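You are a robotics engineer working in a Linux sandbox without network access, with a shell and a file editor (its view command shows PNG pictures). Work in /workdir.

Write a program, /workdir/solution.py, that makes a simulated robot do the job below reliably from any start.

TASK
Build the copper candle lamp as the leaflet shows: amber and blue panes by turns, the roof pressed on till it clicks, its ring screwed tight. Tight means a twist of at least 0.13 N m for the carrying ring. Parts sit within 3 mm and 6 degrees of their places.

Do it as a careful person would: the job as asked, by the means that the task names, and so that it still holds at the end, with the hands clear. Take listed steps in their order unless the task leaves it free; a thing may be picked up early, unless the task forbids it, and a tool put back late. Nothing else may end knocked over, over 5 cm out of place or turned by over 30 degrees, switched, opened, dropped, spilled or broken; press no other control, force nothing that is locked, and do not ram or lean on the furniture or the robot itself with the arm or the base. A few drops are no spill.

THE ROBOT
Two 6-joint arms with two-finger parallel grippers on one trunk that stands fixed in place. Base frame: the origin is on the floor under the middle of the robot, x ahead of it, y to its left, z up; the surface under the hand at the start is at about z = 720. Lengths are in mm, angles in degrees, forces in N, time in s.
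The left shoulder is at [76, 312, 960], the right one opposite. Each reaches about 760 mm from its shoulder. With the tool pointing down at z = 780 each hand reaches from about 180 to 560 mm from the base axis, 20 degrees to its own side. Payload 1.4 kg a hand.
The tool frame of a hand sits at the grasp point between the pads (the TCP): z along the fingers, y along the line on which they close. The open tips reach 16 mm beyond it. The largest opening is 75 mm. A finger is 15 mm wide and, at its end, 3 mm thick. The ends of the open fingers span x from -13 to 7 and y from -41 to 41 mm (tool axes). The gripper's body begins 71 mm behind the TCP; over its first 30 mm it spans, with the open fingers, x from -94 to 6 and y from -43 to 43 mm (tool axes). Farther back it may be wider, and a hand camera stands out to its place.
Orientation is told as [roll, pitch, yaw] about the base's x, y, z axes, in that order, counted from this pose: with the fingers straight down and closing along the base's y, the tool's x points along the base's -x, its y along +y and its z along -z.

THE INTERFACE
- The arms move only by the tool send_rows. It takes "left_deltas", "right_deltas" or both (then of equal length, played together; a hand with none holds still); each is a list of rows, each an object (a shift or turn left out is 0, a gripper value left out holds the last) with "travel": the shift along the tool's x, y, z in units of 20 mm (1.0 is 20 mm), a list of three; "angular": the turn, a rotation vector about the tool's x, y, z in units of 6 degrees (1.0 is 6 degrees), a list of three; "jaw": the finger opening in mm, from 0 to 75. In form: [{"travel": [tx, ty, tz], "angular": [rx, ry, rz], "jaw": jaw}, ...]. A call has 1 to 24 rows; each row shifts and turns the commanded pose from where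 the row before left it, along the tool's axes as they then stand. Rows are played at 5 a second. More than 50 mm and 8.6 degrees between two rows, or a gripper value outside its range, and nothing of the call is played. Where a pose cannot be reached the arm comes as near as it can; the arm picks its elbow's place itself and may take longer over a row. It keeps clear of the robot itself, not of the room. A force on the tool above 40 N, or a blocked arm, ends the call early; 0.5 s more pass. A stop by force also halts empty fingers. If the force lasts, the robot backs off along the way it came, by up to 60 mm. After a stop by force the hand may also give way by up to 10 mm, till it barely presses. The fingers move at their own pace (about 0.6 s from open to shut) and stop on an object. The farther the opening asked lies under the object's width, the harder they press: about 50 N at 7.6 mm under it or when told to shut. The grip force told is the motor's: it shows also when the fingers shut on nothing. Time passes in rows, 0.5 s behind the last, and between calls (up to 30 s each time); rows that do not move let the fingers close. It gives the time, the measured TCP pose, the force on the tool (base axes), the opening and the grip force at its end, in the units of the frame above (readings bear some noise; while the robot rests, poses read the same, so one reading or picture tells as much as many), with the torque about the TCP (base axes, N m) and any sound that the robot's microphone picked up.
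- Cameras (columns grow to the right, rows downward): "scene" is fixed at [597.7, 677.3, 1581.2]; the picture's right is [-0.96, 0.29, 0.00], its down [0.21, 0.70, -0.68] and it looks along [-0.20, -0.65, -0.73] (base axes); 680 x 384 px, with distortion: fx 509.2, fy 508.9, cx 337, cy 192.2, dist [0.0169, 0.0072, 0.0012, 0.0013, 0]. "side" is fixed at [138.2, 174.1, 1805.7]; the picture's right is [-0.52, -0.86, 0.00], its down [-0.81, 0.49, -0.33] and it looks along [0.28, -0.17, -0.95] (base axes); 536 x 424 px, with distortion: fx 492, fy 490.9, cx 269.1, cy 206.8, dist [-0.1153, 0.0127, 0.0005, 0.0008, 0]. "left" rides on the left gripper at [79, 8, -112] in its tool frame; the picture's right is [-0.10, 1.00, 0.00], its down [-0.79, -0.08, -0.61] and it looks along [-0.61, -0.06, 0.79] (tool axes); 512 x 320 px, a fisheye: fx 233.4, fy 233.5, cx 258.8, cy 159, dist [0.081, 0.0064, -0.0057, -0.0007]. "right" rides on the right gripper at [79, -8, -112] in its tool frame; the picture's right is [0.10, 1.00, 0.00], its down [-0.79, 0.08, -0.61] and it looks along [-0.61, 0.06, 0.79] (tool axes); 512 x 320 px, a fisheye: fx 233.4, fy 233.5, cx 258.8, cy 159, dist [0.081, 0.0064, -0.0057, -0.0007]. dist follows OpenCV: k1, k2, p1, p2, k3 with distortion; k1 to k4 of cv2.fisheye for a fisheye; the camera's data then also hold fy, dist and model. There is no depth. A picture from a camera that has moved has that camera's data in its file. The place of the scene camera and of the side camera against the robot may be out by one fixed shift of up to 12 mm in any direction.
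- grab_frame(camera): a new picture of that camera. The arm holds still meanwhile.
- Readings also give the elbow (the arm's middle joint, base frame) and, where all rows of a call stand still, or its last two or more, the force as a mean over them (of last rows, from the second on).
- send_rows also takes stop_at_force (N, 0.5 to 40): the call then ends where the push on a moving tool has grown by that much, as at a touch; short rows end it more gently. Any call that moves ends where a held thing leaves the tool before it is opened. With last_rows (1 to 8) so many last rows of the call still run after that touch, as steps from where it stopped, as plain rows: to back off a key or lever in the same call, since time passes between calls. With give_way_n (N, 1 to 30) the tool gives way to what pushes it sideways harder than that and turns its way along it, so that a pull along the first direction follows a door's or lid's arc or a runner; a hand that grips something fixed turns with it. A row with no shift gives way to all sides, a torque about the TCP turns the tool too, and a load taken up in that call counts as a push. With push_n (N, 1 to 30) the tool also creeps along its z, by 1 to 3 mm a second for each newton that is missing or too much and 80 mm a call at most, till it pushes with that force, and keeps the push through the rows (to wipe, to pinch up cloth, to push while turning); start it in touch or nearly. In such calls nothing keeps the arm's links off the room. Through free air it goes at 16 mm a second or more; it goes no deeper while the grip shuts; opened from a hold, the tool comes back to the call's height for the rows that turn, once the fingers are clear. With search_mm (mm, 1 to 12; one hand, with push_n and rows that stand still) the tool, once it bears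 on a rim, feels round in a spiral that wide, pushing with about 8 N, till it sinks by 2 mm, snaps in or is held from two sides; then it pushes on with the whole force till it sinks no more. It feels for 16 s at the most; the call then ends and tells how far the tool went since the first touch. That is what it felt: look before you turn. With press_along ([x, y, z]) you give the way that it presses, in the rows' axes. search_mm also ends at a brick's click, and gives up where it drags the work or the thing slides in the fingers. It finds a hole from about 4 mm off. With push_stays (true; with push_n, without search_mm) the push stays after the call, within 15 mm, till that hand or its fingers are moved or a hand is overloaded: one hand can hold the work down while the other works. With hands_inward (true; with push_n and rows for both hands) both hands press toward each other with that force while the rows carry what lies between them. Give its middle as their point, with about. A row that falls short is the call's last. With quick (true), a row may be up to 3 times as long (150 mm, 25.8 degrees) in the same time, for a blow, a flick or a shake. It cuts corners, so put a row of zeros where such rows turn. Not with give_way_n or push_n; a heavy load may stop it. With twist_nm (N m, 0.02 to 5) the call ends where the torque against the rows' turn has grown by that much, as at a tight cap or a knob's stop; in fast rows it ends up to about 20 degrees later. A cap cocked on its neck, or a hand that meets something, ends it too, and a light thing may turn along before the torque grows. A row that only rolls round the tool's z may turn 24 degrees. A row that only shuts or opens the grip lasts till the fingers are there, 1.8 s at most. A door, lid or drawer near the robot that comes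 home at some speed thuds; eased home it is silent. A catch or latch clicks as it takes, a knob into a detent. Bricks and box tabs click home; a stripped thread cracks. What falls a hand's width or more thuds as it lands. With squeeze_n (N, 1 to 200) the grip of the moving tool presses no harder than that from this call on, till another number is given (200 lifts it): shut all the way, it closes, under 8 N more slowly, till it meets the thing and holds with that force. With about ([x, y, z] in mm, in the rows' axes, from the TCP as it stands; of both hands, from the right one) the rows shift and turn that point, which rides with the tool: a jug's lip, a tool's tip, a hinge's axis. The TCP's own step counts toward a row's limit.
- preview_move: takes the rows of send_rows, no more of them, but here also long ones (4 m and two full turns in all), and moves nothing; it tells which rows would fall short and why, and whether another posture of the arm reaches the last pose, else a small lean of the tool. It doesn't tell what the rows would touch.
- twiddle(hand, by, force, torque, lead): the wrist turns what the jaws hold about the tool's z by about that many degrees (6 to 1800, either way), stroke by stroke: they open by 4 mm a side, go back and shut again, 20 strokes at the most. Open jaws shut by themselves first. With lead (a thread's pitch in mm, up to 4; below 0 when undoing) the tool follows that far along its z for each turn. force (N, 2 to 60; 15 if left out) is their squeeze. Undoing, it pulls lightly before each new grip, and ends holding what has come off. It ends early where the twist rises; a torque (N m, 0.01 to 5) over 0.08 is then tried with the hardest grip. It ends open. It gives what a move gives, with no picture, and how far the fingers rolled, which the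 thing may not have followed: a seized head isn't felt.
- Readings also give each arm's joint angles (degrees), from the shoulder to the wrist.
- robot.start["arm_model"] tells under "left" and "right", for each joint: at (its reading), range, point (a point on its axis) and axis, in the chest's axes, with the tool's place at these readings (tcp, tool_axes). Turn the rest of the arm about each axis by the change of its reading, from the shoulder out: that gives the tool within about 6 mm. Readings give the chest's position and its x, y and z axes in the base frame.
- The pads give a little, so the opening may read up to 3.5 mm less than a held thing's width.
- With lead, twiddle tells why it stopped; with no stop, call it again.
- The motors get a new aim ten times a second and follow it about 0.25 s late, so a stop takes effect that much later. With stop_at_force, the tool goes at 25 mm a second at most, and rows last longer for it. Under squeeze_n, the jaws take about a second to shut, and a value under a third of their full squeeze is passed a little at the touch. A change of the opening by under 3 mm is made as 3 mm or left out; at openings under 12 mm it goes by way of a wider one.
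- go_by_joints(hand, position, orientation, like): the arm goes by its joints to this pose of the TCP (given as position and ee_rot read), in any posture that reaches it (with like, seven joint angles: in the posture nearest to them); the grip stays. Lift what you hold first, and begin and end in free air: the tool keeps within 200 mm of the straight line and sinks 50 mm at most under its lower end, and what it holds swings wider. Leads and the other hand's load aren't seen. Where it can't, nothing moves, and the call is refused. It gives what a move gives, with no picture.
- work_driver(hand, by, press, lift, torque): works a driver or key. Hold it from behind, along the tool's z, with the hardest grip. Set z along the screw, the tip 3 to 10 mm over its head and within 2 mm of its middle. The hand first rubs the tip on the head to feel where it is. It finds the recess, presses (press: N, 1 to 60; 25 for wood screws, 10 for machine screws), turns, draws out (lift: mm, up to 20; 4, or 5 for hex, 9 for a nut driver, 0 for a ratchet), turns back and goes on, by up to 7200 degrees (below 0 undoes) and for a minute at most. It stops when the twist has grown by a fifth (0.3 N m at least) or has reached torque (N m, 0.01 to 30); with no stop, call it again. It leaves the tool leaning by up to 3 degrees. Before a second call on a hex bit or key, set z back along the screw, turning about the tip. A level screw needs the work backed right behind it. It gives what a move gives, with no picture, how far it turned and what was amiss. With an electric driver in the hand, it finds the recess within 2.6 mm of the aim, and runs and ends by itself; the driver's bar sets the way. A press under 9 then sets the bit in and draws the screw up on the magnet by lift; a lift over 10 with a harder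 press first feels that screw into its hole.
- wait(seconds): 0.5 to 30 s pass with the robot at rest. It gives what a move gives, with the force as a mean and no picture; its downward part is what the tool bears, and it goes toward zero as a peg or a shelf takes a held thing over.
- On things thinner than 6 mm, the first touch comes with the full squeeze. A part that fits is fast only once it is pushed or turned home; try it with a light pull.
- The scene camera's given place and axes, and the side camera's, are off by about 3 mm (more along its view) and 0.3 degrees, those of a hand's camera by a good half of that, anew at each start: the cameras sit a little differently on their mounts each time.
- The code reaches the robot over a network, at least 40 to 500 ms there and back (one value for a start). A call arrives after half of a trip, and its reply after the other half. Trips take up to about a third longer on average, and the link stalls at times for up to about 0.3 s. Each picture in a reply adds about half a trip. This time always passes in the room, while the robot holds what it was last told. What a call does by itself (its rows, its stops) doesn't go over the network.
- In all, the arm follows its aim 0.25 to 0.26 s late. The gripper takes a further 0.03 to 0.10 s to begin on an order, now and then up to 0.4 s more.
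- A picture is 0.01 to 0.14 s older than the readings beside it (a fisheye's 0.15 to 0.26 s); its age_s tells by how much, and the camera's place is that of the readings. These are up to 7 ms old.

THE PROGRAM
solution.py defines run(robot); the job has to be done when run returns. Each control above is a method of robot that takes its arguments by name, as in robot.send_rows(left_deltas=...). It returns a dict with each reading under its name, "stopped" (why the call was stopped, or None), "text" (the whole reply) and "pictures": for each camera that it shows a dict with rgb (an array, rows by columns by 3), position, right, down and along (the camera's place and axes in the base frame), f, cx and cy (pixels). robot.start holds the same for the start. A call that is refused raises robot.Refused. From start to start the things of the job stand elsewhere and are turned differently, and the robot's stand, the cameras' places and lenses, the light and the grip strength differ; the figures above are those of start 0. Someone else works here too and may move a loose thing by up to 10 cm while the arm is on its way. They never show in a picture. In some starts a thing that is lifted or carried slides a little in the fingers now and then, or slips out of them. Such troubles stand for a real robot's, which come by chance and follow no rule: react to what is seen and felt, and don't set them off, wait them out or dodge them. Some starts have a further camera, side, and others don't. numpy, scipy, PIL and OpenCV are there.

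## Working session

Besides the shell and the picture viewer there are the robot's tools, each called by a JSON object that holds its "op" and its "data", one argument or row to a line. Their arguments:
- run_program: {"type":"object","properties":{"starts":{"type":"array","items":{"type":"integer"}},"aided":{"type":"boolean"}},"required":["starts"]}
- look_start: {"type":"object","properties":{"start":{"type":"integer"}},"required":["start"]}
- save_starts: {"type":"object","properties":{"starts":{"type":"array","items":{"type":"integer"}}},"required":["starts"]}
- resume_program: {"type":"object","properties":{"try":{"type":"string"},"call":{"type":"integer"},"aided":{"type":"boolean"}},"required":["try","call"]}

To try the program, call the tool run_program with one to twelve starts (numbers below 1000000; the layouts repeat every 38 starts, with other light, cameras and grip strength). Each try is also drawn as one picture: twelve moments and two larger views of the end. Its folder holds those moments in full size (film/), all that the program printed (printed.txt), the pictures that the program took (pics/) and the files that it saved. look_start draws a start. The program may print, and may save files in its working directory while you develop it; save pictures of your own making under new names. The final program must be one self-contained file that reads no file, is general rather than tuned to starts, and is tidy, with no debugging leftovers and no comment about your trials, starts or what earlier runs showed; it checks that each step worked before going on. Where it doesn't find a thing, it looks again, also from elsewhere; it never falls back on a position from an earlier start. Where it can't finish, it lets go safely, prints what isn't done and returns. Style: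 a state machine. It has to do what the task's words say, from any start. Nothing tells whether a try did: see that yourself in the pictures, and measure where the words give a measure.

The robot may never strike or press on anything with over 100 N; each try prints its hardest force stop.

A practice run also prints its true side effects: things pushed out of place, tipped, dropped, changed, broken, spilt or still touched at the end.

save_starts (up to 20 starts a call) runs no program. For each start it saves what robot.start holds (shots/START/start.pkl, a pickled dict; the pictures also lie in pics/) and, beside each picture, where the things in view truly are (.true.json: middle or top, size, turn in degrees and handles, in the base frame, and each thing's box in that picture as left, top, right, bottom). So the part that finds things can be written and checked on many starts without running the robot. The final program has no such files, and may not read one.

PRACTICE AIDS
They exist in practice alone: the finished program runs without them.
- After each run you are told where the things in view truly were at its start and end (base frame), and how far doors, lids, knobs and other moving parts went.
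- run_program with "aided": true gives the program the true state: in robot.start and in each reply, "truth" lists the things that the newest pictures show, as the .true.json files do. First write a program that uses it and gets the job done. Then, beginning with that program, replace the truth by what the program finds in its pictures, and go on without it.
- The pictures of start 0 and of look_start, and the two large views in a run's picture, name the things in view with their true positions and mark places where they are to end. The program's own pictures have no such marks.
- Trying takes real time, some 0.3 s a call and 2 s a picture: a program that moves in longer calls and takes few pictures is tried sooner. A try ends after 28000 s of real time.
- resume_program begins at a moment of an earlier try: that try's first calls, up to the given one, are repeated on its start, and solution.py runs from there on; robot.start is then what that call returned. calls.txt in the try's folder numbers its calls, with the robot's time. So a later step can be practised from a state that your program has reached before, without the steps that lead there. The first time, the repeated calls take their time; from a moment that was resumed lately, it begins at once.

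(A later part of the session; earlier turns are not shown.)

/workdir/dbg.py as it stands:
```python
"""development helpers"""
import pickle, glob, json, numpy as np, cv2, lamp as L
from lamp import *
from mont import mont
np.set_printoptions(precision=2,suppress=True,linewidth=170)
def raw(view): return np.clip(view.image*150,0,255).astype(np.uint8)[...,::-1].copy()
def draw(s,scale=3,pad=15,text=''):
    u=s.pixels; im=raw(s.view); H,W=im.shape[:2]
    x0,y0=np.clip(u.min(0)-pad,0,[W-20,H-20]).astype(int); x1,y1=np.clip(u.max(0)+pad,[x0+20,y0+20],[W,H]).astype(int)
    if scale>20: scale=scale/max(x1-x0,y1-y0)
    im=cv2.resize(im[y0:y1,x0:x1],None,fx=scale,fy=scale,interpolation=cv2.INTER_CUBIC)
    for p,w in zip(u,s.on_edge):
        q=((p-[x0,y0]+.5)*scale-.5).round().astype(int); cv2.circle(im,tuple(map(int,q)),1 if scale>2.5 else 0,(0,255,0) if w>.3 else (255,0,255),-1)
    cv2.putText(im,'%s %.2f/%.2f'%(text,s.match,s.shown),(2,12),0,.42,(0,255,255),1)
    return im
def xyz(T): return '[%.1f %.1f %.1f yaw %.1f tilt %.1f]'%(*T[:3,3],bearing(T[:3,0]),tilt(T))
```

```bash
cd /workdir && cat src/b_shapes.py src/c_vision.py
```

```text
# ---------------------------------------------------------------- colours

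def hue_saturation_value(image):
    return cv2.split(cv2.cvtColor(np.ascontiguousarray(image, np.float32), cv2.COLOR_RGB2HSV))


def copper(image):
    hue, saturation, value = hue_saturation_value(image)
    hue = wrap(hue)
    return ramp(hue, -8, 2) * ramp(hue, 29, 23) * ramp(saturation, 0.2, 0.4) * ramp(value, 0.05, 0.12)


def brass(image):
    hue, saturation, value = hue_saturation_value(image)
    return ramp(hue, 26, 34) * ramp(hue, 62, 54) * ramp(saturation, 0.3, 0.55) * ramp(value, 0.05, 0.12)


def wax(image):
    red, green, blue_ = np.moveaxis(image, -1, 0) + 0.02
    yellow = np.log((red + 2 * green) / (3 * blue_))
    likeness = ramp(yellow, 0.015, 0.1) + ramp(green, 1.06, 1.25) * ramp(yellow, -0.02, 0.03)
    return np.minimum(likeness, 1) * ramp(yellow, 0.36, 0.26) * ramp(green, 0.5, 0.65) * ramp(red / green, 1.3, 1.2)


def wax_or_white(image):
    _, saturation, value = hue_saturation_value(image)
    return 0.6 * wax(image) + 0.4 * ramp(saturation, 0.4, 0.25) * ramp(value, 0.4, 1.3)


def warmth(image):
    return np.log((image[..., 0] + 0.03) / (image[..., 2] + 0.03))


def amber(image):
    """A pane is deep yellow while it stands and pale orange when it lies."""
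    warm = warmth(image)
    yellow = warmth(image[..., [1, 1, 2]]) / np.maximum(warm, 0.1)
    pale = ramp(warm, 0.22, 0.34) * ramp(yellow, 0.4, 0.48) * ramp(yellow, 0.7, 0.6) * ramp(image[..., 0], 0.65, 0.85)
    return np.maximum(ramp(warm, 0.48, 0.72) * ramp(yellow, 0.49, 0.58), pale)


def blue(image):
    return ramp(warmth(image), -0.1, -0.45)


def yellowish(image):
    return ramp(image[..., 1] - image[..., 2], -0.6, 0.6) * 2


def bluish(image):
    return -yellowish(image)


def gripper_black(image):
    _, saturation, value = hue_saturation_value(image)
    return ramp(value, 0.62, 0.45) * np.maximum(ramp(saturation, 0.4, 0.3), ramp(value, 0.12, 0.05))


EDGE_COLOURS = {wax: wax_or_white, amber: yellowish, blue: bluish}


# ---------------------------------------------------------------- shapes of the parts

def disc(radius, z, corners=24):
    angles = np.arange(corners) * 2 * np.pi / corners
    return np.c_[radius * np.cos(angles), radius * np.sin(angles), np.full(corners, z)]


def lathed(*profile):
    return np.vstack([disc(radius, z) for radius, z in profile])


def hexagonal(*profile):
    return np.vstack([disc(apothem / np.cos(np.pi / 6), z, 6) for apothem, z in profile])


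def lattice(xs, ys, zs):
    return np.array(list(itertools.product(xs, ys, zs)), float)


def cylinder(radius, low, high, x=0.0, y=0.0):
    return [x, y, (low + high) / 2, 0, 0, (high - low) / 2, radius]


def block(xs, ys, zs):
    return [*np.mean([xs, ys, zs], axis=1), *np.ptp([xs, ys, zs], axis=1) / 2, 0]


def solid_distances(local, solids):
    """Signed distances of points (solid, point, xyz) to boxes with rounded upright edges."""
    beyond = np.abs(local - solids[:, None, :3]) - solids[:, None, 3:6]
    x, y, z = beyond[..., 0], beyond[..., 1], beyond[..., 2]
    flat = np.hypot(np.maximum(x, 0), np.maximum(y, 0)) + np.minimum(np.maximum(x, y), 0) - solids[:, None, 6]
    return np.hypot(np.maximum(flat, 0), np.maximum(z, 0)) + np.minimum(np.maximum(flat, z), 0)


class Shape:
    """A part as convex pieces (for its outline) and as solids (for keeping clear of it).

    rests are the ways in which it can lie on the table, each with its period in yaw.
    core are points inside it; halo are points in the free air beside it.
    """

    def __init__(self, colour, pieces, solids, rests=(), core=(UP,), halo=(UP,)):
        self.colour, self.pieces, self.solids, self.rests = colour, pieces, np.array(solids, float), rests
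        self.edge_colour, self.any_edge = EDGE_COLOURS.get(colour, colour), 0.4 if colour is wax else 0
        self.core, self.halo = np.vstack(core), np.vstack(halo)
        corners = np.vstack(pieces)
        self.centre = (corners.min(0) + corners.max(0)) / 2
        self.height = corners[:, 2].max()
        self.hull = corners[np.unique(np.round(corners / 6), axis=0, return_index=True)[1]]


POST_RADIUS, POST_TOP, SLOT_APOTHEM, FLOOR_HEIGHT = 60.4, 119.7, 53.6, 20.0
HOLDER_HEIGHT, CANDLE_HEIGHT, KNOB_TOP, STUD_TOP = 46.0, 56.0, 82.6, 91.0
EYE_CENTRE, EYE_RADIUS, EYE_WIRE, COLLAR_HEIGHT = 30.2, 16.1, 2.9, 11.6
PANE_WIDTH, PANE_HEIGHT, RACK_FLOOR, RACK_TOP = 53.0, 98.0, 8.0, 24.0
HOLDER_SEAT, CANDLE_SEAT, PANE_SEAT, ROOF_SEAT, RING_SEAT, THREAD_START = 13.0, 41.0, 20.0, 111.0, 195.0, 198.0
STANDING = np.eye(4)
PANE_FLIP, CANDLE_FLIP = (turn_about((0, 0, height / 2), (180, 0, 0)) for height in (PANE_HEIGHT, CANDLE_HEIGHT))


def frame_shape():
    section = [(66.5, 0), (61.2, 9.2), (54.2, 5.2), (54.2, -5.2), (61.2, -9.2)]
    post = np.array([(x, y, z) for x, y in section for z in (5, POST_TOP)])
    pieces = [hexagonal((68, 0), (68, 3.8), (58.5, 16)), hexagonal((55.7, 1), (55.7, 32))]
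    pieces += [apply(turn(z=60 * k), post) for k in range(6)]
    solids = [cylinder(76, 0, 12), cylinder(65, 0, 32)]
    solids += [cylinder(9, 0, POST_TOP, x, y) for x, y, _ in disc(POST_RADIUS, 0, 6)]
    core = [disc(POST_RADIUS, z, 6) for z in (48, 72, 96, 112)] + [disc(60, 8, 12), disc(25, 16, 6)]
    halo = [disc(92, 0, 18)] + [apply(turn(z=30), disc(64, z, 6)) for z in (96, 112)]
    return Shape(copper, pieces, solids, [(STANDING, 60)], core, halo)


def roof_shape():
    pieces = [hexagonal((60.6, 0), (60.6, 10)), hexagonal((69, 9.5), (69, 10.7), (46.7, 22.7)),
              hexagonal((46.7, 10), (46.7, 34.5), (34, 51.1), (7.8, 65.1)), lathed((13.8, 50), (13.8, KNOB_TOP))]
    solids = [cylinder(78, 0, 14), cylinder(62, 0, 24), cylinder(51, 0, 42), cylinder(35, 0, 56),
              cylinder(14, 0, KNOB_TOP), cylinder(3, 0, STUD_TOP)]
    core = [disc(70, 10, 6), disc(58, 16, 12), disc(40, 32, 6), disc(20, 48, 6), disc(4, 72, 3)]
    halo = [apply(turn(z=30), disc(79, 10, 6)), disc(90, 10, 18)]
    return Shape(copper, pieces, solids, [(STANDING, 60)], core, halo)


def holder_shape():
    pieces = [lathed((19, 0), (19, 7), (6.5, 13)), lathed((6.5, 7), (6.5, 25)), lathed((15, 23.5), (15, HOLDER_HEIGHT))]
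    lying = shift(z=19) @ turn(x=96)
    core = [disc(13, 4, 6), disc(10, 28, 4), disc(11, 40, 6)]
    return Shape(brass, pieces, [cylinder(19, 0, 12), cylinder(15, 0, HOLDER_HEIGHT)], [(STANDING, 1), (lying, 360)],
                 core, [disc(30, 0, 10), disc(26, 44, 10), disc(1, 60, 2)])


def candle_shape():
    lying = shift(z=11) @ turn(x=90)
    core = [disc(5, z, 4) for z in (8, 24, 40, 50, 55)]
    halo = [disc(20, z, 8) for z in (0, 28, 56)] + [disc(1, 76, 2)]
    return Shape(wax, [lathed((11, 0), (11, CANDLE_HEIGHT))], [cylinder(11, 0, 61)], [(STANDING, 1), (lying, 180)], core, halo)


def ring_shape():
    def circle(radius, corners):
        return apply(shift(z=EYE_CENTRE) @ turn(x=90), disc(radius, 0, corners))

    wire = apply(shift(x=EYE_RADIUS) @ turn(x=90), disc(EYE_WIRE, 0, 10))
    link = np.vstack([wire, apply(turn(z=20), wire)])
    pieces = [lathed((10.7, 0), (10.7, COLLAR_HEIGHT))]
    pieces += [apply(shift(z=EYE_CENTRE) @ turn(x=90) @ turn(z=20 * k), link) for k in range(18)]
    solids = [cylinder(11, 0, COLLAR_HEIGHT), block((-19, 19), (-3, 3), (COLLAR_HEIGHT, 50))]
    lying = shift(z=13) @ turn(x=102.5)
    core = [circle(EYE_RADIUS, 12), disc(6, 3, 4), disc(6, 9, 4)]
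    halo = [circle(5, 6), circle(27, 12)[:7], lattice((-19, 19), (0,), (0, 6)), lattice((-6, 6), (0,), (-10,))]
    return Shape(brass, pieces, solids, [(lying, 360), (STANDING, 180)], core, halo)


def pane_shape(colour):
    half = PANE_WIDTH / 2
    sheet = lattice((-1.5, 1.5), (-half, half), (0, PANE_HEIGHT))
    lying = shift(z=1.5) @ turn(y=90)
    core = [lattice((0,), (-23, 0, 23), (4, 26, 49, 72, 94))]
    halo = [lattice((0,), (-31, 31), (4, 26, 49, 72, 94)), lattice((0,), (-23, 0, 23), (-5, 103))]
    shape = Shape(colour, [sheet], [block((-1.5, 1.5), (-half, half), (0, PANE_HEIGHT))], [(lying, 180)], core, halo)
    shape.hull = lattice((0,), np.linspace(-half, half, 5), np.linspace(0, PANE_HEIGHT, 6))
    return shape


FRAME, ROOF, HOLDER, CANDLE, RING = frame_shape(), roof_shape(), holder_shape(), candle_shape(), ring_shape()
ROOFED_FRAME = Shape(copper, FRAME.pieces + [piece + ROOF_SEAT * UP for piece in ROOF.pieces],
                     np.vstack([FRAME.solids, ROOF.solids + np.eye(7)[2] * ROOF_SEAT]), FRAME.rests,
                     [FRAME.core, ROOF.core + ROOF_SEAT * UP], [disc(92, 0, 18), ROOF.halo + ROOF_SEAT * UP])
CUP_RIM = Shape(brass, [disc(15, HOLDER_HEIGHT, 36)], [])
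PANE = {"amber": pane_shape(amber), "blue": pane_shape(blue)}
RACK = Shape(None, [lattice((-70, 70), (-85, 85), (0, RACK_TOP))], [block((-70, 70), (-85, 85), (0, RACK_TOP))])
RACK_SLOTS = {f"{colour} pane {row + 2}": shift(50 * row, 43 * side * (1 if row else -1), RACK_FLOOR)
              for colour, side in (("amber", -1), ("blue", 1)) for row in (-1, 0, 1)}


def racked_shape(colour, slots=(STANDING,)):
    """What shows of panes over the rack's top; the rack itself is recognised by the blue panes in it."""
    sheet = lattice((-1.5, 1.5), (-PANE_WIDTH / 2, PANE_WIDTH / 2), (RACK_TOP - RACK_FLOOR, PANE_HEIGHT))
    core = lattice((0,), (-21, 0, 21), (24, 48, 72, 90))
    halo = np.vstack([lattice((0,), (-33, 33), (24, 48, 72, 90)), lattice((0,), (-21, 0, 21), (106,))])
    pieces, cores, halos = ([apply(slot, points) for slot in slots] for points in (sheet, core, halo))
    return Shape(colour, pieces, [], [(STANDING, 360)], cores, halos)


SHAPES = {"frame": FRAME, "roof": ROOF, "holder": HOLDER, "candle": CANDLE, "ring": RING, "rack": RACK,
          **{name: PANE[name.split()[0]] for name in RACK_SLOTS}}


# ---------------------------------------------------------------- seeing

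EDGE_BIAS = 0.3
ON_TABLE = (0.4, 0.4, 15, 15, 15, 1.6)
FREE = (8, 8, 8, 30, 30, 30)


def sample(image, pixels, border=cv2.BORDER_REPLICATE):
    pixels = pixels.astype(np.float32)
    return cv2.remap(image, pixels[..., 0], pixels[..., 1], cv2.INTER_LINEAR, borderMode=border)


def local_grey(rgb):
    """The colour that the grey table has in each part of a picture."""
    small = cv2.resize(rgb, None, fx=0.25, fy=0.25, interpolation=cv2.INTER_AREA).astype(np.float32) + 1
    top = small.max(2)
    pale = (top > 80) & (top < 245) & (np.ptp(small, axis=2) < 0.35 * top)
    usual = np.median(small[pale], axis=0) if pale.sum() > 200 else np.full(3, 150, np.float32)
    grey = usual
    for tolerance, blur in ((0.2, 14), (0.12, 8), (0.07, 6), (0.05, 5)):
        ratio = np.log(small / grey)
        weight = pale * np.exp(-(np.ptp(ratio, axis=2) / tolerance) ** 2 - (ratio.mean(2) / 0.25) ** 2)
        sums = cv2.GaussianBlur(np.dstack([small * weight[..., None], weight]), (0, 0), blur)
        grey = (sums[..., :3] + 0.02 * grey) / (sums[..., 3:] + 0.02)
    brightness = grey.mean(2, keepdims=True) / usual.mean()
    return cv2.resize(grey * np.clip(brightness, 0.85, 1.25) / brightness, rgb.shape[1::-1])


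class View:
    """A hand camera's picture, scaled so that the grey table is 1 in each colour."""

    def __init__(self, side, picture, calibration, play=0.0):
        self.side, self.calibration = side, calibration
        self.focal = np.array([picture["f"], picture["fy"]])
        self.middle = np.array([picture["cx"], picture["cy"]])
        self.distortion = picture["dist"]
        self.joints = solve_joints(side, picture_pose(picture) @ inverse(calibration.given_mount[side]))
        self.joints[0] -= play
        self.image = picture["rgb"].astype(np.float32) / local_grey(picture["rgb"])
        self.unhidden = 1 - cv2.dilate(cv2.medianBlur(gripper_black(self.image), 5), np.ones((3, 3)))

    @property
    def tool(self):
        return self.calibration.tool(self.side, self.joints)

    @property
    def camera(self):
        return self.tool @ self.calibration.mount(self.side)

    def pixels(self, local):
        """Where points given in the camera's own frame show in the picture."""
        radius = np.hypot(local[..., 0], local[..., 1]) + 1e-9
        angle = np.minimum(np.arctan2(radius, local[..., 2]), 1.4)
        bent = angle * (1 + angle ** 2 * np.polyval(self.distortion[::-1], angle ** 2))
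        return local[..., :2] * (bent / radius)[..., None] * self.focal + self.middle

    def without(self, things):
        """The same view, with the places where these things show counted as hidden."""
        mask, to_camera = np.zeros(self.unhidden.shape, np.uint8), inverse(self.camera)
        for thing in things:
            for piece in thing.shape.pieces:
                hull = cv2.convexHull(self.pixels(apply(to_camera @ thing.pose, piece)).astype(np.float32))
                cv2.fillConvexPoly(mask, np.round(hull).astype(np.int32), 1)
        view = copy.copy(self)
        view.unhidden = self.unhidden * (1 - cv2.dilate(mask, np.ones((5, 5))))
        return view

    def shown(self, pixels):
        """How far pixels lie in the picture and clear of the gripper."""
        return sample(self.unhidden, pixels.reshape(-1, 1, 2), cv2.BORDER_CONSTANT)[:, 0]


def silhouette(pieces, step=2.5, focal=466.0):
    """Points on the outline of convex pieces (camera frame), and the outline's direction there."""
    axis = unit(np.vstack(pieces).mean(0))
    right = unit(np.cross([0, 1, 0], axis))
    facing = np.array([right, np.cross(axis, right), axis]).T

    def flatten(points):
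        local = points @ facing
        return np.clip(focal * local[:, :2] / np.maximum(local[:, 2:], 5), -1200, 1200)

    flats = [flatten(piece) for piece in pieces]
    corner = np.vstack(flats).min(0) - 8
    mask = np.zeros((np.vstack(flats).max(0) + 9 - corner).astype(int)[::-1], np.uint8)
    starts, ends = [], []
    for piece, flat in zip(pieces, flats):
        order = cv2.convexHull(flat.astype(np.float32), returnPoints=False)[:, 0]
        cv2.fillConvexPoly(mask, np.round((flat[order] - corner) * 16).astype(np.int32), 1, shift=4)
        starts.append(piece[order])
        ends.append(piece[np.roll(order, -1)])
    starts, ends = np.vstack(starts), np.vstack(ends)
    sides = flatten(ends) - flatten(starts)
    run = np.r_[0, np.cumsum(np.linalg.norm(sides, axis=1))]
    marks = np.arange(step, run[-1], 2 * step)
    side = np.searchsorted(run, marks) - 1
    share = ((marks - run[side]) / np.diff(run)[side])[:, None]
    points = starts[side] + share * (ends - starts)[side]
    outward = unit(sides[side])[:, ::-1] * [1, -1]
    outer = np.ones(len(points), bool)
    for away in (2, 5):
        column, row = np.round(flatten(points) + away * outward - corner).astype(int).T
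        outer &= mask[row, column] == 0
    return points[outer], unit(ends - starts)[side][outer]


def nearest_edges(view, shape, pixels, normals, reach):
    """Offsets along the normals to where the shape's colour ends, and how distinct those edges are."""
    offsets = np.arange(-reach - 2.5, reach + 2.6, 0.5)
    line = pixels[:, None] + offsets[:, None] * normals[:, None]
    along = (normals[:, ::-1] * [1, -1])[:, None]
    profile = (2 * sample(view.image, line) + sample(view.image, line + along) + sample(view.image, line - along)) / 4
    share = shape.edge_colour(profile)
    slope = np.linalg.norm(profile[:, 6:-4] - profile[:, 4:-6], axis=2)
    offsets = offsets[5:-5]
    score = slope * np.clip(share[:, 1:-9] - share[:, 10:], shape.any_edge, 1) * (1 - gripper_black(profile[:, 10:]))
    score *= np.exp(-0.5 * (offsets / (0.9 * reach)) ** 2)
    rows, peak = np.arange(len(pixels))[:, None], score.argmax(1)
    for _ in range(3):
        peak = np.clip(peak, 1, len(offsets) - 2)
        before, at, after = slope[rows, peak[:, None] + [-1, 0, 1]].T
        summit = offsets[peak] + 0.5 * np.clip(0.5 * (before - after) / np.minimum(before - 2 * at + after, -1e-6), -1, 1)
        peak = peak + np.argmax([before, at, after], axis=0) - 1
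    return summit + EDGE_BIAS, ramp(score.max(1), 0.01, 0.04)


class Sighting:
    """A shape's pose, fitted to its outline in one view, starting from a guess.

    spread tells how sure the guess is: turns about and shifts along the given axes, or else upright ones through its middle.
    support counts the outline's points that lie on an edge, match is their share of the visible ones,
    and shown is the share of the outline that is visible.
    """

    def __init__(self, view, shape, guess, spread, reaches=(6, 4, 3, 2, 2), axes=None):
        self.view, self.shape, self.pose = view, shape, guess
        self.match = self.shown = self.support = 0.0
        axes = shift(*apply(guess, shape.centre)) if axes is None else axes
        both = np.kron(np.eye(2), axes[:3, :3])
        prior = both @ np.diag(np.array(spread, float) ** -2) @ both.T
        self.covariance = np.linalg.inv(prior)
        camera, centre, change = view.camera, axes[:3, 3], np.zeros(6)
        for reach in reaches:
            local = inverse(camera) @ self.pose
            points, ways = silhouette([apply(local, piece) for piece in shape.pieces])
            if len(points) < 8:
                return
            pixels = view.pixels(points)
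            flow = np.stack([view.pixels(points + step) - pixels for step in np.eye(3) * 0.01], axis=2) * 100
            normals = unit(np.einsum("nij,nj->ni", flow, ways))[:, ::-1] * [1, -1]
            offsets, distinct = nearest_edges(view, shape, pixels, normals, reach)
            shown = view.shown(pixels + 3 * normals) * view.shown(pixels - normals)
            push = np.einsum("ni,nij->nj", normals, flow) @ camera[:3, :3].T
            slope = np.c_[np.cross(apply(camera, points) - centre - change[3:], push) * np.pi / 180, push]
            step = np.zeros(6)
            for scale in np.maximum(0.5, reach / np.array([2, 4, 6, 8])):
                weight = distinct * shown / (1 + ((offsets - slope @ step) / scale) ** 2) ** 2 / max(scale, 0.7) ** 2
                information = slope.T @ (slope * weight[:, None]) + prior
                step = np.linalg.solve(information, slope.T @ (weight * offsets) - prior @ change)
            change += step
            self.pose = shift(*change[3:]) @ turn_about(centre, change[:3]) @ guess
        self.covariance = np.linalg.inv(information)
        on_edge = distinct * shown * (np.abs(offsets - slope @ step) < 1)
        self.shown, self.support = shown.mean(), on_edge.sum()
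        self.match = self.support / (shown.sum() + 5)


def colour_field(views, colour, front=0):
    """A function that tells, for rows of points, in what share of the views each has a colour.

    What shows against the floor before the table's front does not count.
    """
    maps = [(view, view.camera, np.dstack([colour(view.image) * view.unhidden, view.unhidden])) for view in views]

    def field(points):
        sums = 0
        for view, camera, image in maps:
            eye, rays = camera[:3, 3], points - camera[:3, 3]
            behind = eye[0] + rays[..., :1] * (TABLE - eye[2]) / np.minimum(rays[..., 2:], -1)
            sums = sums + sample(image, view.pixels(rays @ camera[:3, :3]), cv2.BORDER_CONSTANT) * (behind > front)
        return (sums[..., 0] + 0.05) / (sums[..., 1] + 0.2)
    return field


def propose(field, shape, rests, low, high, step, count, allowed=None):
    """The resting poses between two corners of the table that best fill a shape with its colour."""
    pad, layer_height, layers = int(130 / step), 6.0, {}
    xs, ys = (np.arange(a - pad * step, b + pad * step, step) for a, b in zip(low, high))
    floor = np.stack(np.meshgrid(xs, ys, [TABLE], indexing="ij"), axis=-1)[:, :, 0]

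    def filled(points):
        total = 0
        for i, j, k in np.round(points / [step, step, layer_height]).astype(int):
            if k not in layers:
                layers[k] = field(floor + UP * k * layer_height)
            total = total + layers[k][pad + i:len(xs) - pad + i, pad + j:len(ys) - pad + j]
        return total / len(points)

    poses = [shift(*-apply(turn(z=yaw) @ rest, shape.centre)[:2]) @ turn(z=yaw) @ rest
             for rest, period in rests for yaw in range(0, period, 10)]
    scores = np.array([filled(apply(each, shape.core)) - filled(apply(each, shape.halo)) for each in poses])
    spots = floor[pad:-pad, pad:-pad]
    best, which = scores.max(0), scores.argmax(0)
    if allowed:
        best[~allowed(spots.reshape(-1, 3)).reshape(best.shape)] = 0
    found = []
    while len(found) < count and best.max() > 0.08:
        cell = np.unravel_index(best.argmax(), best.shape)
        found.append((best[cell], shift(*spots[cell]) @ poses[which[cell]]))
        best[np.linalg.norm(spots - spots[cell], axis=2) < 20] = 0
    return found


def propose_askew(field, shape, low, high):
    """Like propose, but the best of all poses over the table: random ones are bettered in ever smaller steps."""
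    random = np.random.default_rng(0)
    points = np.vstack([shape.core, shape.halo]) - shape.centre

    def filled(turns, centres):
        placed = points @ turns.transpose(0, 2, 1) + centres[:, None]
        inside, beside = np.split(field(placed), [len(shape.core)], axis=1)
        return inside.mean(1) - beside.mean(1) - ramp(placed[:, :len(shape.core), 2].min(1), TABLE, TABLE - 20)

    centres = random.uniform([*low, TABLE], [*high, TABLE + 130], (20000, 3))
    centres = centres[np.argsort(-field(centres[:, None])[:, 0])[:600]]
    turns, tries = Rotation.random(len(centres), random).as_matrix(), 16
    for step, keep in zip(np.geomspace(14, 0.5, 40), np.geomspace(600, 12, 40).astype(int)):
        noise = random.normal(0, step, (len(centres), tries, 6)) * np.linspace(0, 1, tries)[:, None]
        changes = Rotation.from_rotvec(2.5 * noise[..., :3].reshape(-1, 3), degrees=True).as_matrix()
        turns, centres = changes @ turns.repeat(tries, 0), (centres[:, None] + noise[..., 3:]).reshape(-1, 3)
        scores = filled(turns, centres)
        best = np.arange(0, len(scores), tries) + scores.reshape(-1, tries).argmax(1)
        best = best[np.argsort(-scores[best])[:keep]]
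        turns, centres, scores = turns[best], centres[best], scores[best]
    return scores[0], pose(turns[0], centres[0]) @ shift(*-shape.centre)
```

```bash
cd /workdir && cat src/a_geometry.py; cat mkjob.py; cat dev_resume.py; cat proxy.py; cat resume.txt; cat fn.sh
```

```text
"""Builds the copper candle lamp: frame, holder, candle, panes, roof, carrying ring.

The parts are found and measured by fitting their outlines to the hand cameras' pictures.
Every look at the frame also refines the arms' calibration.  Lengths are in mm, angles in
degrees; poses are 4 x 4 matrices in the base frame unless their name says otherwise.
"""
import collections
import copy
import itertools
import re

import cv2
import numpy as np
from scipy.spatial.distance import cdist
from scipy.spatial.transform import Rotation

TABLE = 720.0
UP = np.array([0.0, 0.0, 1.0])


class Trouble(Exception):
    """A step did not go as it should."""


class Lost(Trouble):
    """A thing is not where it was thought to be."""

    def __init__(self, name):
        super().__init__(f"the {name} is not where it was")
        self.name = name


class Awkward(Trouble):
    """A part has to be set down and taken anew."""


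# ---------------------------------------------------------------- geometry

def pose(rotation=None, at=(0, 0, 0)):
    matrix = np.eye(4)
    if rotation is not None:
        matrix[:3, :3] = rotation
    matrix[:3, 3] = at
    return matrix


def shift(x=0.0, y=0.0, z=0.0):
    return pose(at=(x, y, z))


def turn(x=0.0, y=0.0, z=0.0):
    return pose(cv2.Rodrigues(np.radians([float(x), float(y), float(z)]))[0])


def inverse(matrix):
    return pose(matrix[:3, :3].T, -matrix[:3, :3].T @ matrix[:3, 3])


def apply(matrix, points):
    return np.asarray(points, float) @ matrix[:3, :3].T + matrix[:3, 3]


def turn_vector(matrix):
    return Rotation.from_matrix(matrix[:3, :3]).as_rotvec(degrees=True)


def turn_about(point, vector):
    return shift(*point) @ turn(*vector) @ shift(*-np.asarray(point, float))


def gap(a, b):
    """Distance and angle between two poses."""
    cosine = (np.sum(a[:3, :3] * b[:3, :3]) - 1) / 2
    return np.linalg.norm(a[:3, 3] - b[:3, 3]), np.degrees(np.arccos(np.clip(cosine, -1, 1)))


def between(a, b, share):
    rotation = a @ turn(*turn_vector(inverse(a) @ b) * share)
    return pose(rotation[:3, :3], a[:3, 3] + share * (b[:3, 3] - a[:3, 3]))


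def bearing(vector):
    return np.degrees(np.arctan2(vector[1], vector[0]))


def tilt(matrix):
    return np.degrees(np.arccos(np.clip(matrix[2, 2], -1, 1)))


def wrap(angle, period=360.0):
    return (angle + period / 2) % period - period / 2


def unit(vector):
    return vector / (np.linalg.norm(vector, axis=-1, keepdims=True) + 1e-9)


def ramp(value, zero, one):
    return np.clip((value - zero) / (one - zero), 0, 1)


def tool_pose(at, yaw, lean):
    """Fingers down, then leant so that they point toward the bearing yaw."""
    return shift(*at) @ turn(z=yaw) @ turn(y=180 - lean)


# ---------------------------------------------------------------- arm kinematics

SHOULDER = {"left": np.array([60.0, 300.0, 960.0]), "right": np.array([60.0, -300.0, 960.0])}
SHOULDER_OFFSET, UPPER_ARM, FOREARM, FOREARM_BEND, WRIST_LINK = 20.0, 264.0, 252.25, 13.76, 74.0
WRIST_IN_TOOL = np.array([-44.0, 0.0, -166.3])
HEADING_PLAY = 0.13
JOINT_LOW = np.array([-148.0, -88.0, 24.0, -88.0, -88.0, -118.0])
JOINT_HIGH = np.array([148.0, 118.0, 175.0, 88.0, 88.0, 118.0])


def arm_chain(side, joints):
    """Shoulder, elbow and both wrist points, and the tool's pose."""
    heading, upper, elbow, pitch, sideways, roll = np.radians(joints)
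    out = np.array([np.cos(heading), np.sin(heading), 0.0])
    across = np.array([-out[1], out[0], 0.0])
    slope = upper + elbow + pitch
    angles = np.array([np.pi / 2, upper, upper + elbow - np.radians(FOREARM_BEND), slope])
    ways = np.outer(np.sin(angles), out) + np.outer(np.cos(angles), UP)
    lengths = np.array([[SHOULDER_OFFSET], [UPPER_ARM], [FOREARM], [WRIST_LINK]])
    points = SHOULDER[side] + np.cumsum(lengths * ways, axis=0)
    z = np.cos(sideways) * ways[3] + np.sin(sideways) * across
    x0 = np.cos(slope) * out - np.sin(slope) * UP
    y0 = np.cos(sideways) * across - np.sin(sideways) * ways[3]
    axes = np.array([np.cos(roll) * x0 + np.sin(roll) * y0, np.cos(roll) * y0 - np.sin(roll) * x0, z]).T
    return points, pose(axes, points[3] - axes @ WRIST_IN_TOOL)


def forward(side, joints):
    return arm_chain(side, joints)[1]


def solve_joints(side, tool):
    """Joint angles for a tool pose; a pose out of reach gives a straight elbow."""
    wrist = apply(tool, WRIST_IN_TOOL) - SHOULDER[side]
    heading = np.arctan2(wrist[1], wrist[0])
    out = np.array([np.cos(heading), np.sin(heading), 0.0])
    across = np.array([-out[1], out[0], 0.0])
    x, z = tool[:3, 0], tool[:3, 2]
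    slope = np.arctan2(z @ out, z[2]) % (2 * np.pi)
    sideways = np.arcsin(np.clip(z @ across, -1, 1))
    far = wrist @ out - SHOULDER_OFFSET - WRIST_LINK * np.sin(slope)
    high = wrist[2] - WRIST_LINK * np.cos(slope)
    span = np.hypot(far, high)
    cosine = (UPPER_ARM ** 2 + span ** 2 - FOREARM ** 2) / (2 * UPPER_ARM * span)
    upper = np.arctan2(far, high) - np.arccos(np.clip(cosine, -1, 1))
    fore = np.arctan2(far - UPPER_ARM * np.sin(upper), high - UPPER_ARM * np.cos(upper))
    elbow = fore - upper + np.radians(FOREARM_BEND)
    x0 = np.cos(slope) * out - np.sin(slope) * UP
    y0 = np.cos(sideways) * across - np.sin(sideways) * (np.sin(slope) * out + np.cos(slope) * UP)
    return np.degrees([heading, upper, elbow, slope - upper - elbow, sideways, np.arctan2(x @ y0, x @ x0)])


def joint_margin(joints):
    return min((joints - JOINT_LOW).min(), (JOINT_HIGH - joints).min())


def sag(joints):
    """How far the wrist joints yield under the hand's own weight."""
    slope, sideways = np.radians([joints[1:4].sum(), joints[4]])
    return np.array([0, 0, 0, 1.1 * np.sin(slope), -1.0 * np.sin(sideways), 0])


def read_pose(reply, side):
    axes = Rotation.from_euler("xyz", reply[side + "_ee_rot"], degrees=True).as_matrix()
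    return pose(axes @ np.diag([-1.0, 1.0, -1.0]), reply[side + "_position"])


def picture_pose(picture):
    u, _, vt = np.linalg.svd(np.array([picture["right"], picture["down"], picture["along"]]).T)
    return pose(u @ vt, picture["position"])


class Calibration:
    """Kalman filter over each arm's joint offsets and camera mount, and the frame's place."""

    ARM_SPREAD = [0.5, 0.7, 0.7, 2.8, 0.7, 2.6, 0.2, 0.2, 0.2, 1.2, 1.2, 1.5]
    ARM_NOISE = [0.2, 0.2, 0.2, 0.9, 0.9, 0.9]
    FIRST = {"left": 0, "right": 12}
    PLACE = slice(24, 27)

    def __init__(self, start):
        self.state, self.known = np.zeros(27), set()
        self.covariance = np.diag(np.square(self.ARM_SPREAD * 2 + [100.0] * 3))
        self.given_mount = {side: inverse(read_pose(start, side)) @ picture_pose(start["pictures"][side])
                            for side in SHOULDER}

    def errors(self, side, state=None):
        return (self.state if state is None else state)[self.FIRST[side]:][:12]

    def tool(self, side, joints, state=None):
        return forward(side, joints + self.errors(side, state)[:6] + sag(joints))

    def joints_for(self, side, tool):
        joints = solve_joints(side, tool) - self.errors(side)[:6]
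        return joints - sag(joints)

    def mount(self, side, state=None):
        errors = self.errors(side, state)
        return shift(*errors[9:]) @ self.given_mount[side] @ turn(*errors[6:9])

    def frame(self, state=None):
        x, y, yaw = (self.state if state is None else state)[self.PLACE]
        return shift(x, y, TABLE) @ turn(z=yaw)

    def loosen_frame(self, spread, new_pose=None):
        self.covariance[self.PLACE, self.PLACE] += np.eye(3) * spread ** 2
        if new_pose is not None:
            self.state[self.PLACE] = new_pose[0, 3], new_pose[1, 3], bearing(new_pose[:3, 0])

    def learn(self, view, sighting):
        """Takes in a free fit of the frame; tells whether it agreed with what is known."""
        seen = inverse(view.camera) @ sighting.pose
        seen = seen @ turn(z=60 * round((self.state[26] - bearing(sighting.pose[:3, 0])) / 60))
        middle = FRAME.centre

        def misfit(state):
            placed = self.tool(view.side, view.joints, state) @ self.mount(view.side, state) @ seen
            frame = self.frame(state)
            return np.r_[turn_vector(placed @ inverse(frame)), apply(placed, middle) - apply(frame, middle)]

        lever = np.eye(6)
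        lever[3:, :3] = np.cross(np.eye(3), apply(sighting.pose, middle) - view.tool[:3, 3]).T * np.pi / 180
        noise = sighting.covariance + lever @ np.diag(np.square(self.ARM_NOISE)) @ lever.T
        state = self.state
        for _ in range(2):
            residual = misfit(state)
            slope = np.array([misfit(state + step) - residual for step in np.eye(27) * 1e-3]).T * 1e3
            surprise = residual + slope @ (self.state - state)
            weight = np.linalg.inv(slope @ self.covariance @ slope.T + noise)
            gain = self.covariance @ slope.T @ weight
            state = self.state - gain @ surprise
        if surprise @ weight @ surprise > 40:
            return False
        self.state = state
        self.known.add(view.side)
        self.covariance -= gain @ slope @ self.covariance
        return True


"""rebuild a Job from the pictures of a plain run"""
import sys, json, glob, pickle, os
import numpy as np
from PIL import Image
from proxy import *
import proxy
class Run:
    def __init__(s,run):
        s.dir='runs/'+run; n=run.split('start')[1]
        class R: pass
        r=R(); r.start=pickle.load(open(f'shots/{n}/start.pkl','rb')); r.Refused=Exception
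        s.job=Job(Proxy(r)); proxy.LOG=sys.stdout
        s.ids=sorted({int(os.path.basename(f)[:3]) for f in glob.glob(f'{s.dir}/pics/*.json')})[1:]
    def view(s,k):
        f=glob.glob(f'{s.dir}/pics/{k:03d}_*.json')[0]
        d=json.load(open(f)); d['rgb']=np.array(Image.open(f[:-5]+'.png').convert('RGB'))
        return View('left' if 'left' in f else 'right', d, s.job.calibration)
    def survey(s):
        sc=s.job.scout; todo=iter(s.ids); n=[0]
        sc.survey_views=lambda: [s.view(next(todo)) for _ in range(10)]
        def close(*a,**k):
            n[0]+=1
            return s.view(next(todo)) if n[0]<=10 else None
        sc.close_view=close; park=Arm.park; Arm.park=lambda a: None
        sc.survey(); Arm.park=park; del sc.survey_views, sc.close_view
        s.job.surveyed=True
    def mount(s,frame,panes={}):
        j=s.job; T=j.things; T['frame'].place=frame
        T['holder']=Thing(HOLDER,shift(z=HOLDER_SEAT),T['frame']); T['candle']=Thing(CANDLE,shift(z=CANDLE_SEAT),T['frame'])
        for n,p in panes.items():
            T[n]=Thing(SHAPES[n],min(SLOTS,key=lambda q:np.linalg.norm((frame@q)[:2,3]-p)),T['frame'])
        j.left=[n for n in j.left if n not in ('holder','candle',*panes)]
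    def lost(s,name):
        j=s.job; t=j.things[name]; j.things[name]=Thing(t.shape,settled(t.shape,t.pose)); j.room.missing.add(name)
        j.trouble=Trouble('slip'); j.setbacks=1; j.plan=Plan(1,name)
    def save(s,call):
        proxy.P.n=call; cwd=os.getcwd(); os.chdir(s.dir); snapshot(s.job,'built%d'%call,'recover'); os.chdir(cwd)
if __name__=='__main__':
    r=Run('071_start187'); r.survey(); print({n:xyz(t.pose) for n,t in r.job.things.items() if 'pane' not in n})
    r.mount(shift(324,11,720)@turn(z=-137)); print([k for k in r.ids if 110<k<136])
    r.job.scout.sight(r.view([k for k in r.ids if k<135][-5]),'frame',again=True)
    r.lost('amber pane 2'); r.save(129)
    r=Run('071_start191'); r.survey(); print({n:xyz(t.pose) for n,t in r.job.things.items() if 'pane' not in n})
    r.mount(r.job.things['frame'].pose,{'amber pane 1':(482,-45),'amber pane 2':(393,-16),'amber pane 3':(462,47),'blue pane 1':(409,35),'blue pane 3':(498,7)})
    r.lost('blue pane 2'); r.save(270)
import sys; sys.path.insert(0,'/workdir')
from proxy import *
def main(p):
    lines=[l.split() for l in open('/workdir/resume.txt') if l.strip()]
    path,*opts=min(lines,key=lambda l: np.abs(np.subtract(Up(open('/workdir/runs/'+l[0],'rb')).load()[0].reply['left_position']+[0],p.start['left_position']+[0])).sum()+np.abs(np.subtract(Up(open('/workdir/runs/'+l[0],'rb')).load()[0].reply['right_position'],p.start['right_position'])).sum())
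    job,name=restore('/workdir/runs/'+path)
    job.__dict__.setdefault('snug',False); job.scout.room=job.room
    stop=[o for o in opts if o.isdigit()]
    for o in opts:
        if o.startswith('lost:'):
            job.reply=p.start; job.setbacks=0; job.trouble=Lost(o[5:]); name='recover'
            for a in job.arms.values():
                if a.held: job.things[a.held_name]=Thing(a.held.shape,shift(*eval(opts[-1]),TABLE))
                a.held=a.held_name=None; a.mishaps.clear(); a.resume()
    first=getattr(job,name)
    job.survey=lambda: (job.__dict__.pop('survey'), first())[1]
    if stop:
        n=len(job.left)-int(stop[0]); g=Job.choose
        Job.choose=lambda j: j.withdraw if len(j.left)<=n else g(j)
    job.run()
def run(robot): guarded(robot,main)
from dbg import *
import traceback, builtins, os, functools, time
LOG=None; P=None; TILES=[]
def log(*a):
    global LOG
    if LOG is None: LOG=open('log.txt','w')
    builtins.print('[%d]'%(P.n if P else 0),*a,file=LOG,flush=True)
L.print=log
class Proxy:
    """counts calls, keeps replies"""
    def __init__(s,robot,first=0):
        global P; P=s
        s.r=robot; s.start=robot.start; s.Refused=robot.Refused; s.n=first; s.log=[('start',{},robot.start)]; s.truth={}
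        s.note(robot.start)
    def note(s,o):
        new={}
        for t in o.get('truth') or []: new.setdefault(t['name'],[]).append(t)
        s.truth.update(new)
    def __getattr__(s,name):
        if name.startswith('__'): raise AttributeError(name)
        f=getattr(s.r,name)
        def call(**k):
            o=f(**k); s.n+=1; s.log.append((name,k,o)); s.note(o)
            if o.get('stopped'): log('  STOP',o['stopped'][:170])
            snd=[l for l in o['text'].split('\n') if 'sound' in l.lower() or 'microphone' in l.lower() or 'heard' in l.lower()]
            if snd: log('  SOUND',snd)
            return o
        return call
    def save(s): pickle.dump(s.log,open('log.pkl','wb')); pickle.dump(TILES,open('tiles.pkl','wb'))
class Pk(pickle.Pickler):
    def persistent_id(s,o):
        if isinstance(o,Shape):
            for k,v in {**SHAPES,'roofed':ROOFED_FRAME}.items():
                if v is o: return k
        if isinstance(o,Proxy): return 'robot'
class Up(pickle.Unpickler):
    def persistent_load(s,k): return P if k=='robot' else {**SHAPES,'roofed':ROOFED_FRAME}[k]
def snapshot(job,tag,extra=None):
    rep=job.reply; job.reply={k:v for k,v in rep.items() if k!='pictures'}
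    try: Pk(open('snap_%s.pkl'%tag,'wb')).dump((job,P.n,extra))
    except Exception as e: log('no snapshot',e)
    job.reply=rep
def restore(path):
    job,n,extra=Up(open(path,'rb')).load()
    if P: P.n=n; open('first.txt','w').write(str(n))
    return job,extra
NAMES={'frame':'copper frame','roof':'copper roof','holder':'candle holder','candle':'short candle','ring':'carrying ring'}
def true(name):
    t=P.truth.get(NAMES.get(name,name))
    return '%s y%s t%s'%(t[0]['centre'],t[0]['yaw'],t[0]['tilt']) if t else ''
def after(cls,name,f):
    if not hasattr(cls,name): return
    g=getattr(cls,name)
    @functools.wraps(g)
    def w(*a,**k):
        r=g(*a,**k); f(r,*a,**k); return r
    setattr(cls,name,w)
LAST=[None]
after(Sighting,'__init__',lambda r,s,*a,**k: LAST.__setitem__(0,s))
def keep(s,text):
    if s is not None and hasattr(s,'pixels'): TILES.append((P.n,text,cv2.imencode('.png',draw(s,330,text='%d %s'%(P.n,text)))[1]))
def sighted(name):
    g=getattr(Scout,name)
    def w(sc,view,what,*a,**k):
        nm=what if isinstance(what,str) else 'held '+what.held_name
        s=None
        try: s=g(sc,view,what,*a,**k); return s
        finally:
            s=s or LAST[0]; keep(s,nm)
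            log('  see',nm,'%.2f/%.2f'%(s.match,s.shown),xyz(s.pose) if isinstance(what,str) else ('grip',apply(inverse(what.pose)@s.pose,s.shape.centre).round(1),'tilt %.1f'%tilt(s.pose)),true(what) if isinstance(what,str) else '')
    setattr(Scout,name,w)
sighted('sight'); sighted('sight_held')
after(Scout,'candidates',lambda r,s,v,name,*a: log('cand',name,len(v),[(round(float(x),2),round(float(b.match),2),*map(int,b.pose[:2,3]),int(tilt(b.pose))) for x,b in r[:3]]))
after(Arm,'jaws',lambda r,a,o,*b,**k: log('  jaws',a.side,round(o),'->',r,'N',a.reading('grasp_force')))
def truerel(name):
    f=P.truth.get('copper frame'); t=P.truth.get(NAMES.get(name,name.rsplit(' ',1)[0]))
    if not f or not t: return ''
    f=f[0]; t=min(t,key=lambda t:np.linalg.norm(np.subtract(t['centre'],f['centre'])[:2])-t['centre'][2]*('pane' in name))
    return '%s z%s t%s ft%s'%(np.subtract(t['centre'],f['centre'])[:2],t['foot_top_z'][0]-720,t['tilt'],f['tilt'])
def rel(job,arm):
    T=inverse(job.things['frame'].pose)@arm.held.pose; return T
def plantext(p):
    if p.arm is None: return 'none'
    return '%s %s %.2f meet=%s spot=%s'%(p.name,p.arm.side,p.rating,p.meeting is not None,xyz(p.spot) if p.spot is not None else None)
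def before(cls,name,f):
    g=getattr(cls,name)
    @functools.wraps(g)
    def w(*a,**k):
        f(*a,**k); return g(*a,**k)
    setattr(cls,name,w)
SNAPS=[True]
def entering(name):
    def f(j):
        log('STATE',name,j.left[:1],plantext(j.plan),'t=%.0f'%j.reply.get('clock',0))
        if SNAPS[0] and P and name in ('choose','put_in','press_roof','screw','recover'): snapshot(j,'%s%d'%(name,P.n),name)
    return f
for nm in 'survey choose slide_frame move_part pick hand_over put_in press_roof screw recover withdraw report'.split(): before(Job,nm,entering(nm))
after(Worker,'turn_ring',lambda r,w,arm,h,angle: log('  stroke',arm.side,angle,'tight',r,'ring',xyz(w.things['ring'].place),'frame',xyz(w.frame.pose),'true',true('ring'),true('frame')))
after(Arm,'twist',lambda r,a,*b,**k: log('  twist',b[1:],'gone %.1f'%r,a.reading('force'),a.reading('ft_torque')))
after(Arm,'press',lambda r,a,*b,**k: log('  press',b,k,a.reading('force'),a.job.reply.get('heard'),[l for l in a.job.reply['text'].split('\n') if 'felt' in l or 'sank' in l or 'first touch' in l][:1]))
after(Worker,'watch',lambda r,j,arm,*a,**k: log('  rel',xyz(rel(j,arm)),'F',arm.reading('force'),'lag',(arm.pose-arm.aim)[:3,3].round(1),'true',truerel(arm.held_name)))
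def guarded(robot,f):
    p=Proxy(robot)
    try: f(p)
    except Exception: log(traceback.format_exc(limit=-4)); builtins.print(traceback.format_exc(limit=-1))
    p.save()
063_start146/snap_choose442.pkl
r(){ awk -F'[][]' -v a=$2 -v b=$3 '$2>=a && $2<=b' /workdir/runs/$1/log.txt | grep -E "${4:-.}" | cut -c1-${5:-200}; }
```

```bash
cd /workdir && sed -i "/r.job.scout.sight(r.view/d" mkjob.py && time python mkjob.py 2>&1 | grep -v '^\[0\] cand' | cut -c1-300; cat runs/071_start187/printed.txt; cat runs/071_start191/printed.txt; sed -n 118,140p runs/071_start187/calls.txt | cut -c1-150; echo; sed -n 260,330p runs/071_start191/calls.txt | cut -c1-120
```

```text
{'frame': '[458.8 -44.5 720.0 yaw 14.7 tilt 0.0]', 'roof': '[486.9 -372.0 720.6 yaw 38.0 tilt 0.1]', 'rack': '[477.3 158.4 720.7 yaw -170.6 tilt 0.7]', 'holder': '[303.6 -94.8 719.7 yaw 1.2 tilt 0.0]', 'ring': '[345.7 -306.4 733.2 yaw 165.8 tilt 102.5]', 'candle': '[330.5 157.5 719.8 yaw -0.9 tilt 0
[112, 114, 116, 119, 126, 128, 131, 133, 135]
{'frame': '[448.2 7.1 720.0 yaw 43.6 tilt 0.0]', 'roof': '[583.2 -215.3 721.1 yaw 31.9 tilt 0.2]', 'rack': '[551.8 211.3 721.0 yaw -176.1 tilt 0.7]', 'holder': '[460.0 -322.8 720.2 yaw 0.9 tilt 0.0]', 'ring': '[449.2 -153.0 733.5 yaw 163.8 tilt 102.5]', 'candle': '[360.1 215.5 720.1 yaw -2.9 tilt 0.
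Setback: the amber pane 2 has slipped out of the fingers
Setback: the frame is not where it was
Setback: the amber pane 3 is not where it was
Setback: the rack is nowhere to be seen
Setback: the rack is nowhere to be seen
Setback: the rack is nowhere to be seen
Setback: the rack is nowhere to be seen
Setback: the rack is nowhere to be seen
Setback: the rack is nowhere to be seen
Not done: the amber pane 1 is not put in; the amber pane 3 is not put in; the blue pane 1 is not put in; the blue pane 2 is not put in; the blue pane 3 is not put in; the roof is not put in; the ring is not put in; the ring is not screwed tight
Setback: the blue pane 2 has slipped out of the fingers
Setback: the right hand did not get hold of the blue pane 2
Setback: the left arm finds no free way
Setback: the right hand did not get hold of the blue pane 2
Setback: the right hand did not get hold of the blue pane 2
Setback: the right hand did not get hold of the blue pane 2
Setback: the right hand did not get hold of the blue pane 2
Setback: there is no place for the blue pane 2
Not done: the blue pane 2 is not put in; the roof is not put in; the ring is not put in; the ring is not screwed tight
118 179.2 s send_rows
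119 180.7 s send_rows
120 180.8 s grab_frame
121 184.1 s send_rows
122 186.9 s send_rows
123 187.0 s grab_frame
124 189.0 s send_rows
125 189.1 s grab_frame
126 190.9 s send_rows
127 191.0 s grab_frame
128 193.1 s send_rows
129 194.8 s send_rows
130 196.4 s wait
131 197.5 s send_rows
132 199.1 s send_rows
133 200.2 s send_rows
134 202.5 s send_rows
135 202.6 s grab_frame
136 208.0 s send_rows
137 208.1 s grab_frame
138 213.8 s send_rows
139 215.0 s send_rows
140 215.2 s grab_frame

260 369.7 s grab_frame
261 371.9 s send_rows
262 372.1 s grab_frame
263 373.5 s send_rows
264 373.7 s grab_frame
265 375.5 s send_rows
266 375.6 s grab_frame
267 377.0 s send_rows
268 377.2 s grab_frame
269 379.2 s send_rows
270 381.4 s send_rows
271 383.1 s wait
272 384.2 s send_rows
273 385.9 s send_rows
274 387.0 s send_rows
275 389.0 s send_rows
276 389.1 s grab_frame
277 393.5 s send_rows
278 393.8 s grab_frame
279 399.5 s send_rows
280 400.8 s send_rows
281 400.9 s grab_frame
282 403.8 s send_rows
283 406.1 s send_rows
284 406.4 s grab_frame
285 409.2 s send_rows
286 409.4 s grab_frame
287 411.4 s send_rows
288 411.6 s grab_frame
289 413.0 s send_rows
290 413.2 s grab_frame
291 415.1 s send_rows
292 415.3 s grab_frame
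293 416.8 s send_rows
294 418.9 s send_rows
295 420.6 s send_rows
296 420.8 s grab_frame
297 422.0 s send_rows
298 428.2 s send_rows
299 430.7 s send_rows
300 434.8 s send_rows
301 435.0 s grab_frame
302 437.0 s send_rows
303 437.2 s grab_frame
304 439.0 s send_rows
305 439.1 s grab_frame
306 440.5 s send_rows
307 446.2 s send_rows
308 448.0 s wait
309 449.7 s send_rows
310 450.8 s send_rows
311 452.4 s send_rows
312 456.9 s send_rows
313 457.1 s grab_frame
314 458.4 s send_rows
315 462.4 s wait
316 464.1 s send_rows
317 465.0 s send_rows
318 466.7 s send_rows
319 468.2 s send_rows
320 468.4 s grab_frame
321 469.7 s send_rows
322 474.0 s send_rows
323 475.5 s send_rows
324 475.6 s grab_frame
325 477.9 s send_rows
326 478.0 s grab_frame
327 479.9 s send_rows
328 480.1 s grab_frame
329 481.4 s send_rows
330 487.1 s send_rows
real	0m16.109s
user	0m15.433s
sys	0m0.507s
```

```bash
cd /workdir && cp dev_resume.py solution.py && echo "071_start191/snap_built270.pkl 1" > resume.txt
```

```text
(no output)
```

{"op": "resume_program", "data": {
  "try": "071_start191",
  "call": 270,
  "aided": true
}}

```text
start 191: the program ran to its end; ended at 616 s after 126 calls; force stops 0; side effects: none; picture: runs/074_start191/film.png
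truly, at the start (base frame, mm): copper frame middle [446.0, -5.0, 780.0], turned -18.0 degrees; candle holder middle [446.0, -338.0, 743.0], turned -13.0 degrees; short candle middle [363.0, 208.0, 750.0], turned 115.0 degrees; amber pane middle [507.0, 241.0, 777.0], turned -88.0 degrees; blue pane middle [510.0, 155.0, 777.0], turned -88.0 degrees; amber pane middle [560.0, 157.0, 777.0], turned -88.0 degrees; blue pane middle [557.0, 243.0, 777.0], turned -88.0 degrees; amber pane middle [607.0, 245.0, 777.0], turned -88.0 degrees; blue pane middle [610.0, 159.0, 777.0], turned -88.0 degrees; copper roof middle [575.0, -230.0, 765.0], turned -90.0 degrees; carrying ring middle [449.0, -144.0, 728.0], turned 162.0 degrees; button peg middle [440.0, 490.0, 748.0], turned 180.0 degrees; button peg middle [490.0, 490.0, 748.0], turned 180.0 degrees; cedar rail middle [545.0, 490.0, 801.0], turned -90.0 degrees; rail rack middle [525.0, 490.0, 733.0], turned -90.0 degrees; drilled stile middle [390.0, 750.0, 738.0], turned -90.0 degrees
truly, at the end (base frame, mm): copper frame middle [446.0, -5.0, 780.0], turned -18.0 degrees; candle holder middle [445.0, -5.0, 756.0], turned 0.0 degrees; short candle middle [445.0, -5.0, 791.0], turned 90.0 degrees; amber pane middle [482.0, -45.0, 789.0], turned -138.0 degrees; blue pane middle [409.0, 35.0, 789.0], turned -138.0 degrees; amber pane middle [393.0, -16.0, 789.0], turned -78.0 degrees; blue pane middle [374.0, 131.0, 721.0], turned -169.0 degrees; amber pane middle [462.0, 47.0, 789.0], turned 162.0 degrees; blue pane middle [498.0, 7.0, 789.0], turned -78.0 degrees; copper roof middle [575.0, -230.0, 765.0], turned -90.0 degrees; carrying ring middle [449.0, -144.0, 728.0], turned 162.0 degrees; button peg middle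 [440.0, 490.0, 748.0], turned 180.0 degrees; button peg middle [490.0, 490.0, 748.0], turned 180.0 degrees; cedar rail middle [545.0, 490.0, 801.0], turned -90.0 degrees; rail rack middle [525.0, 490.0, 733.0], turned -90.0 degrees; cedar rail middle [605.0, 490.0, 801.0], turned -90.0 degrees
```

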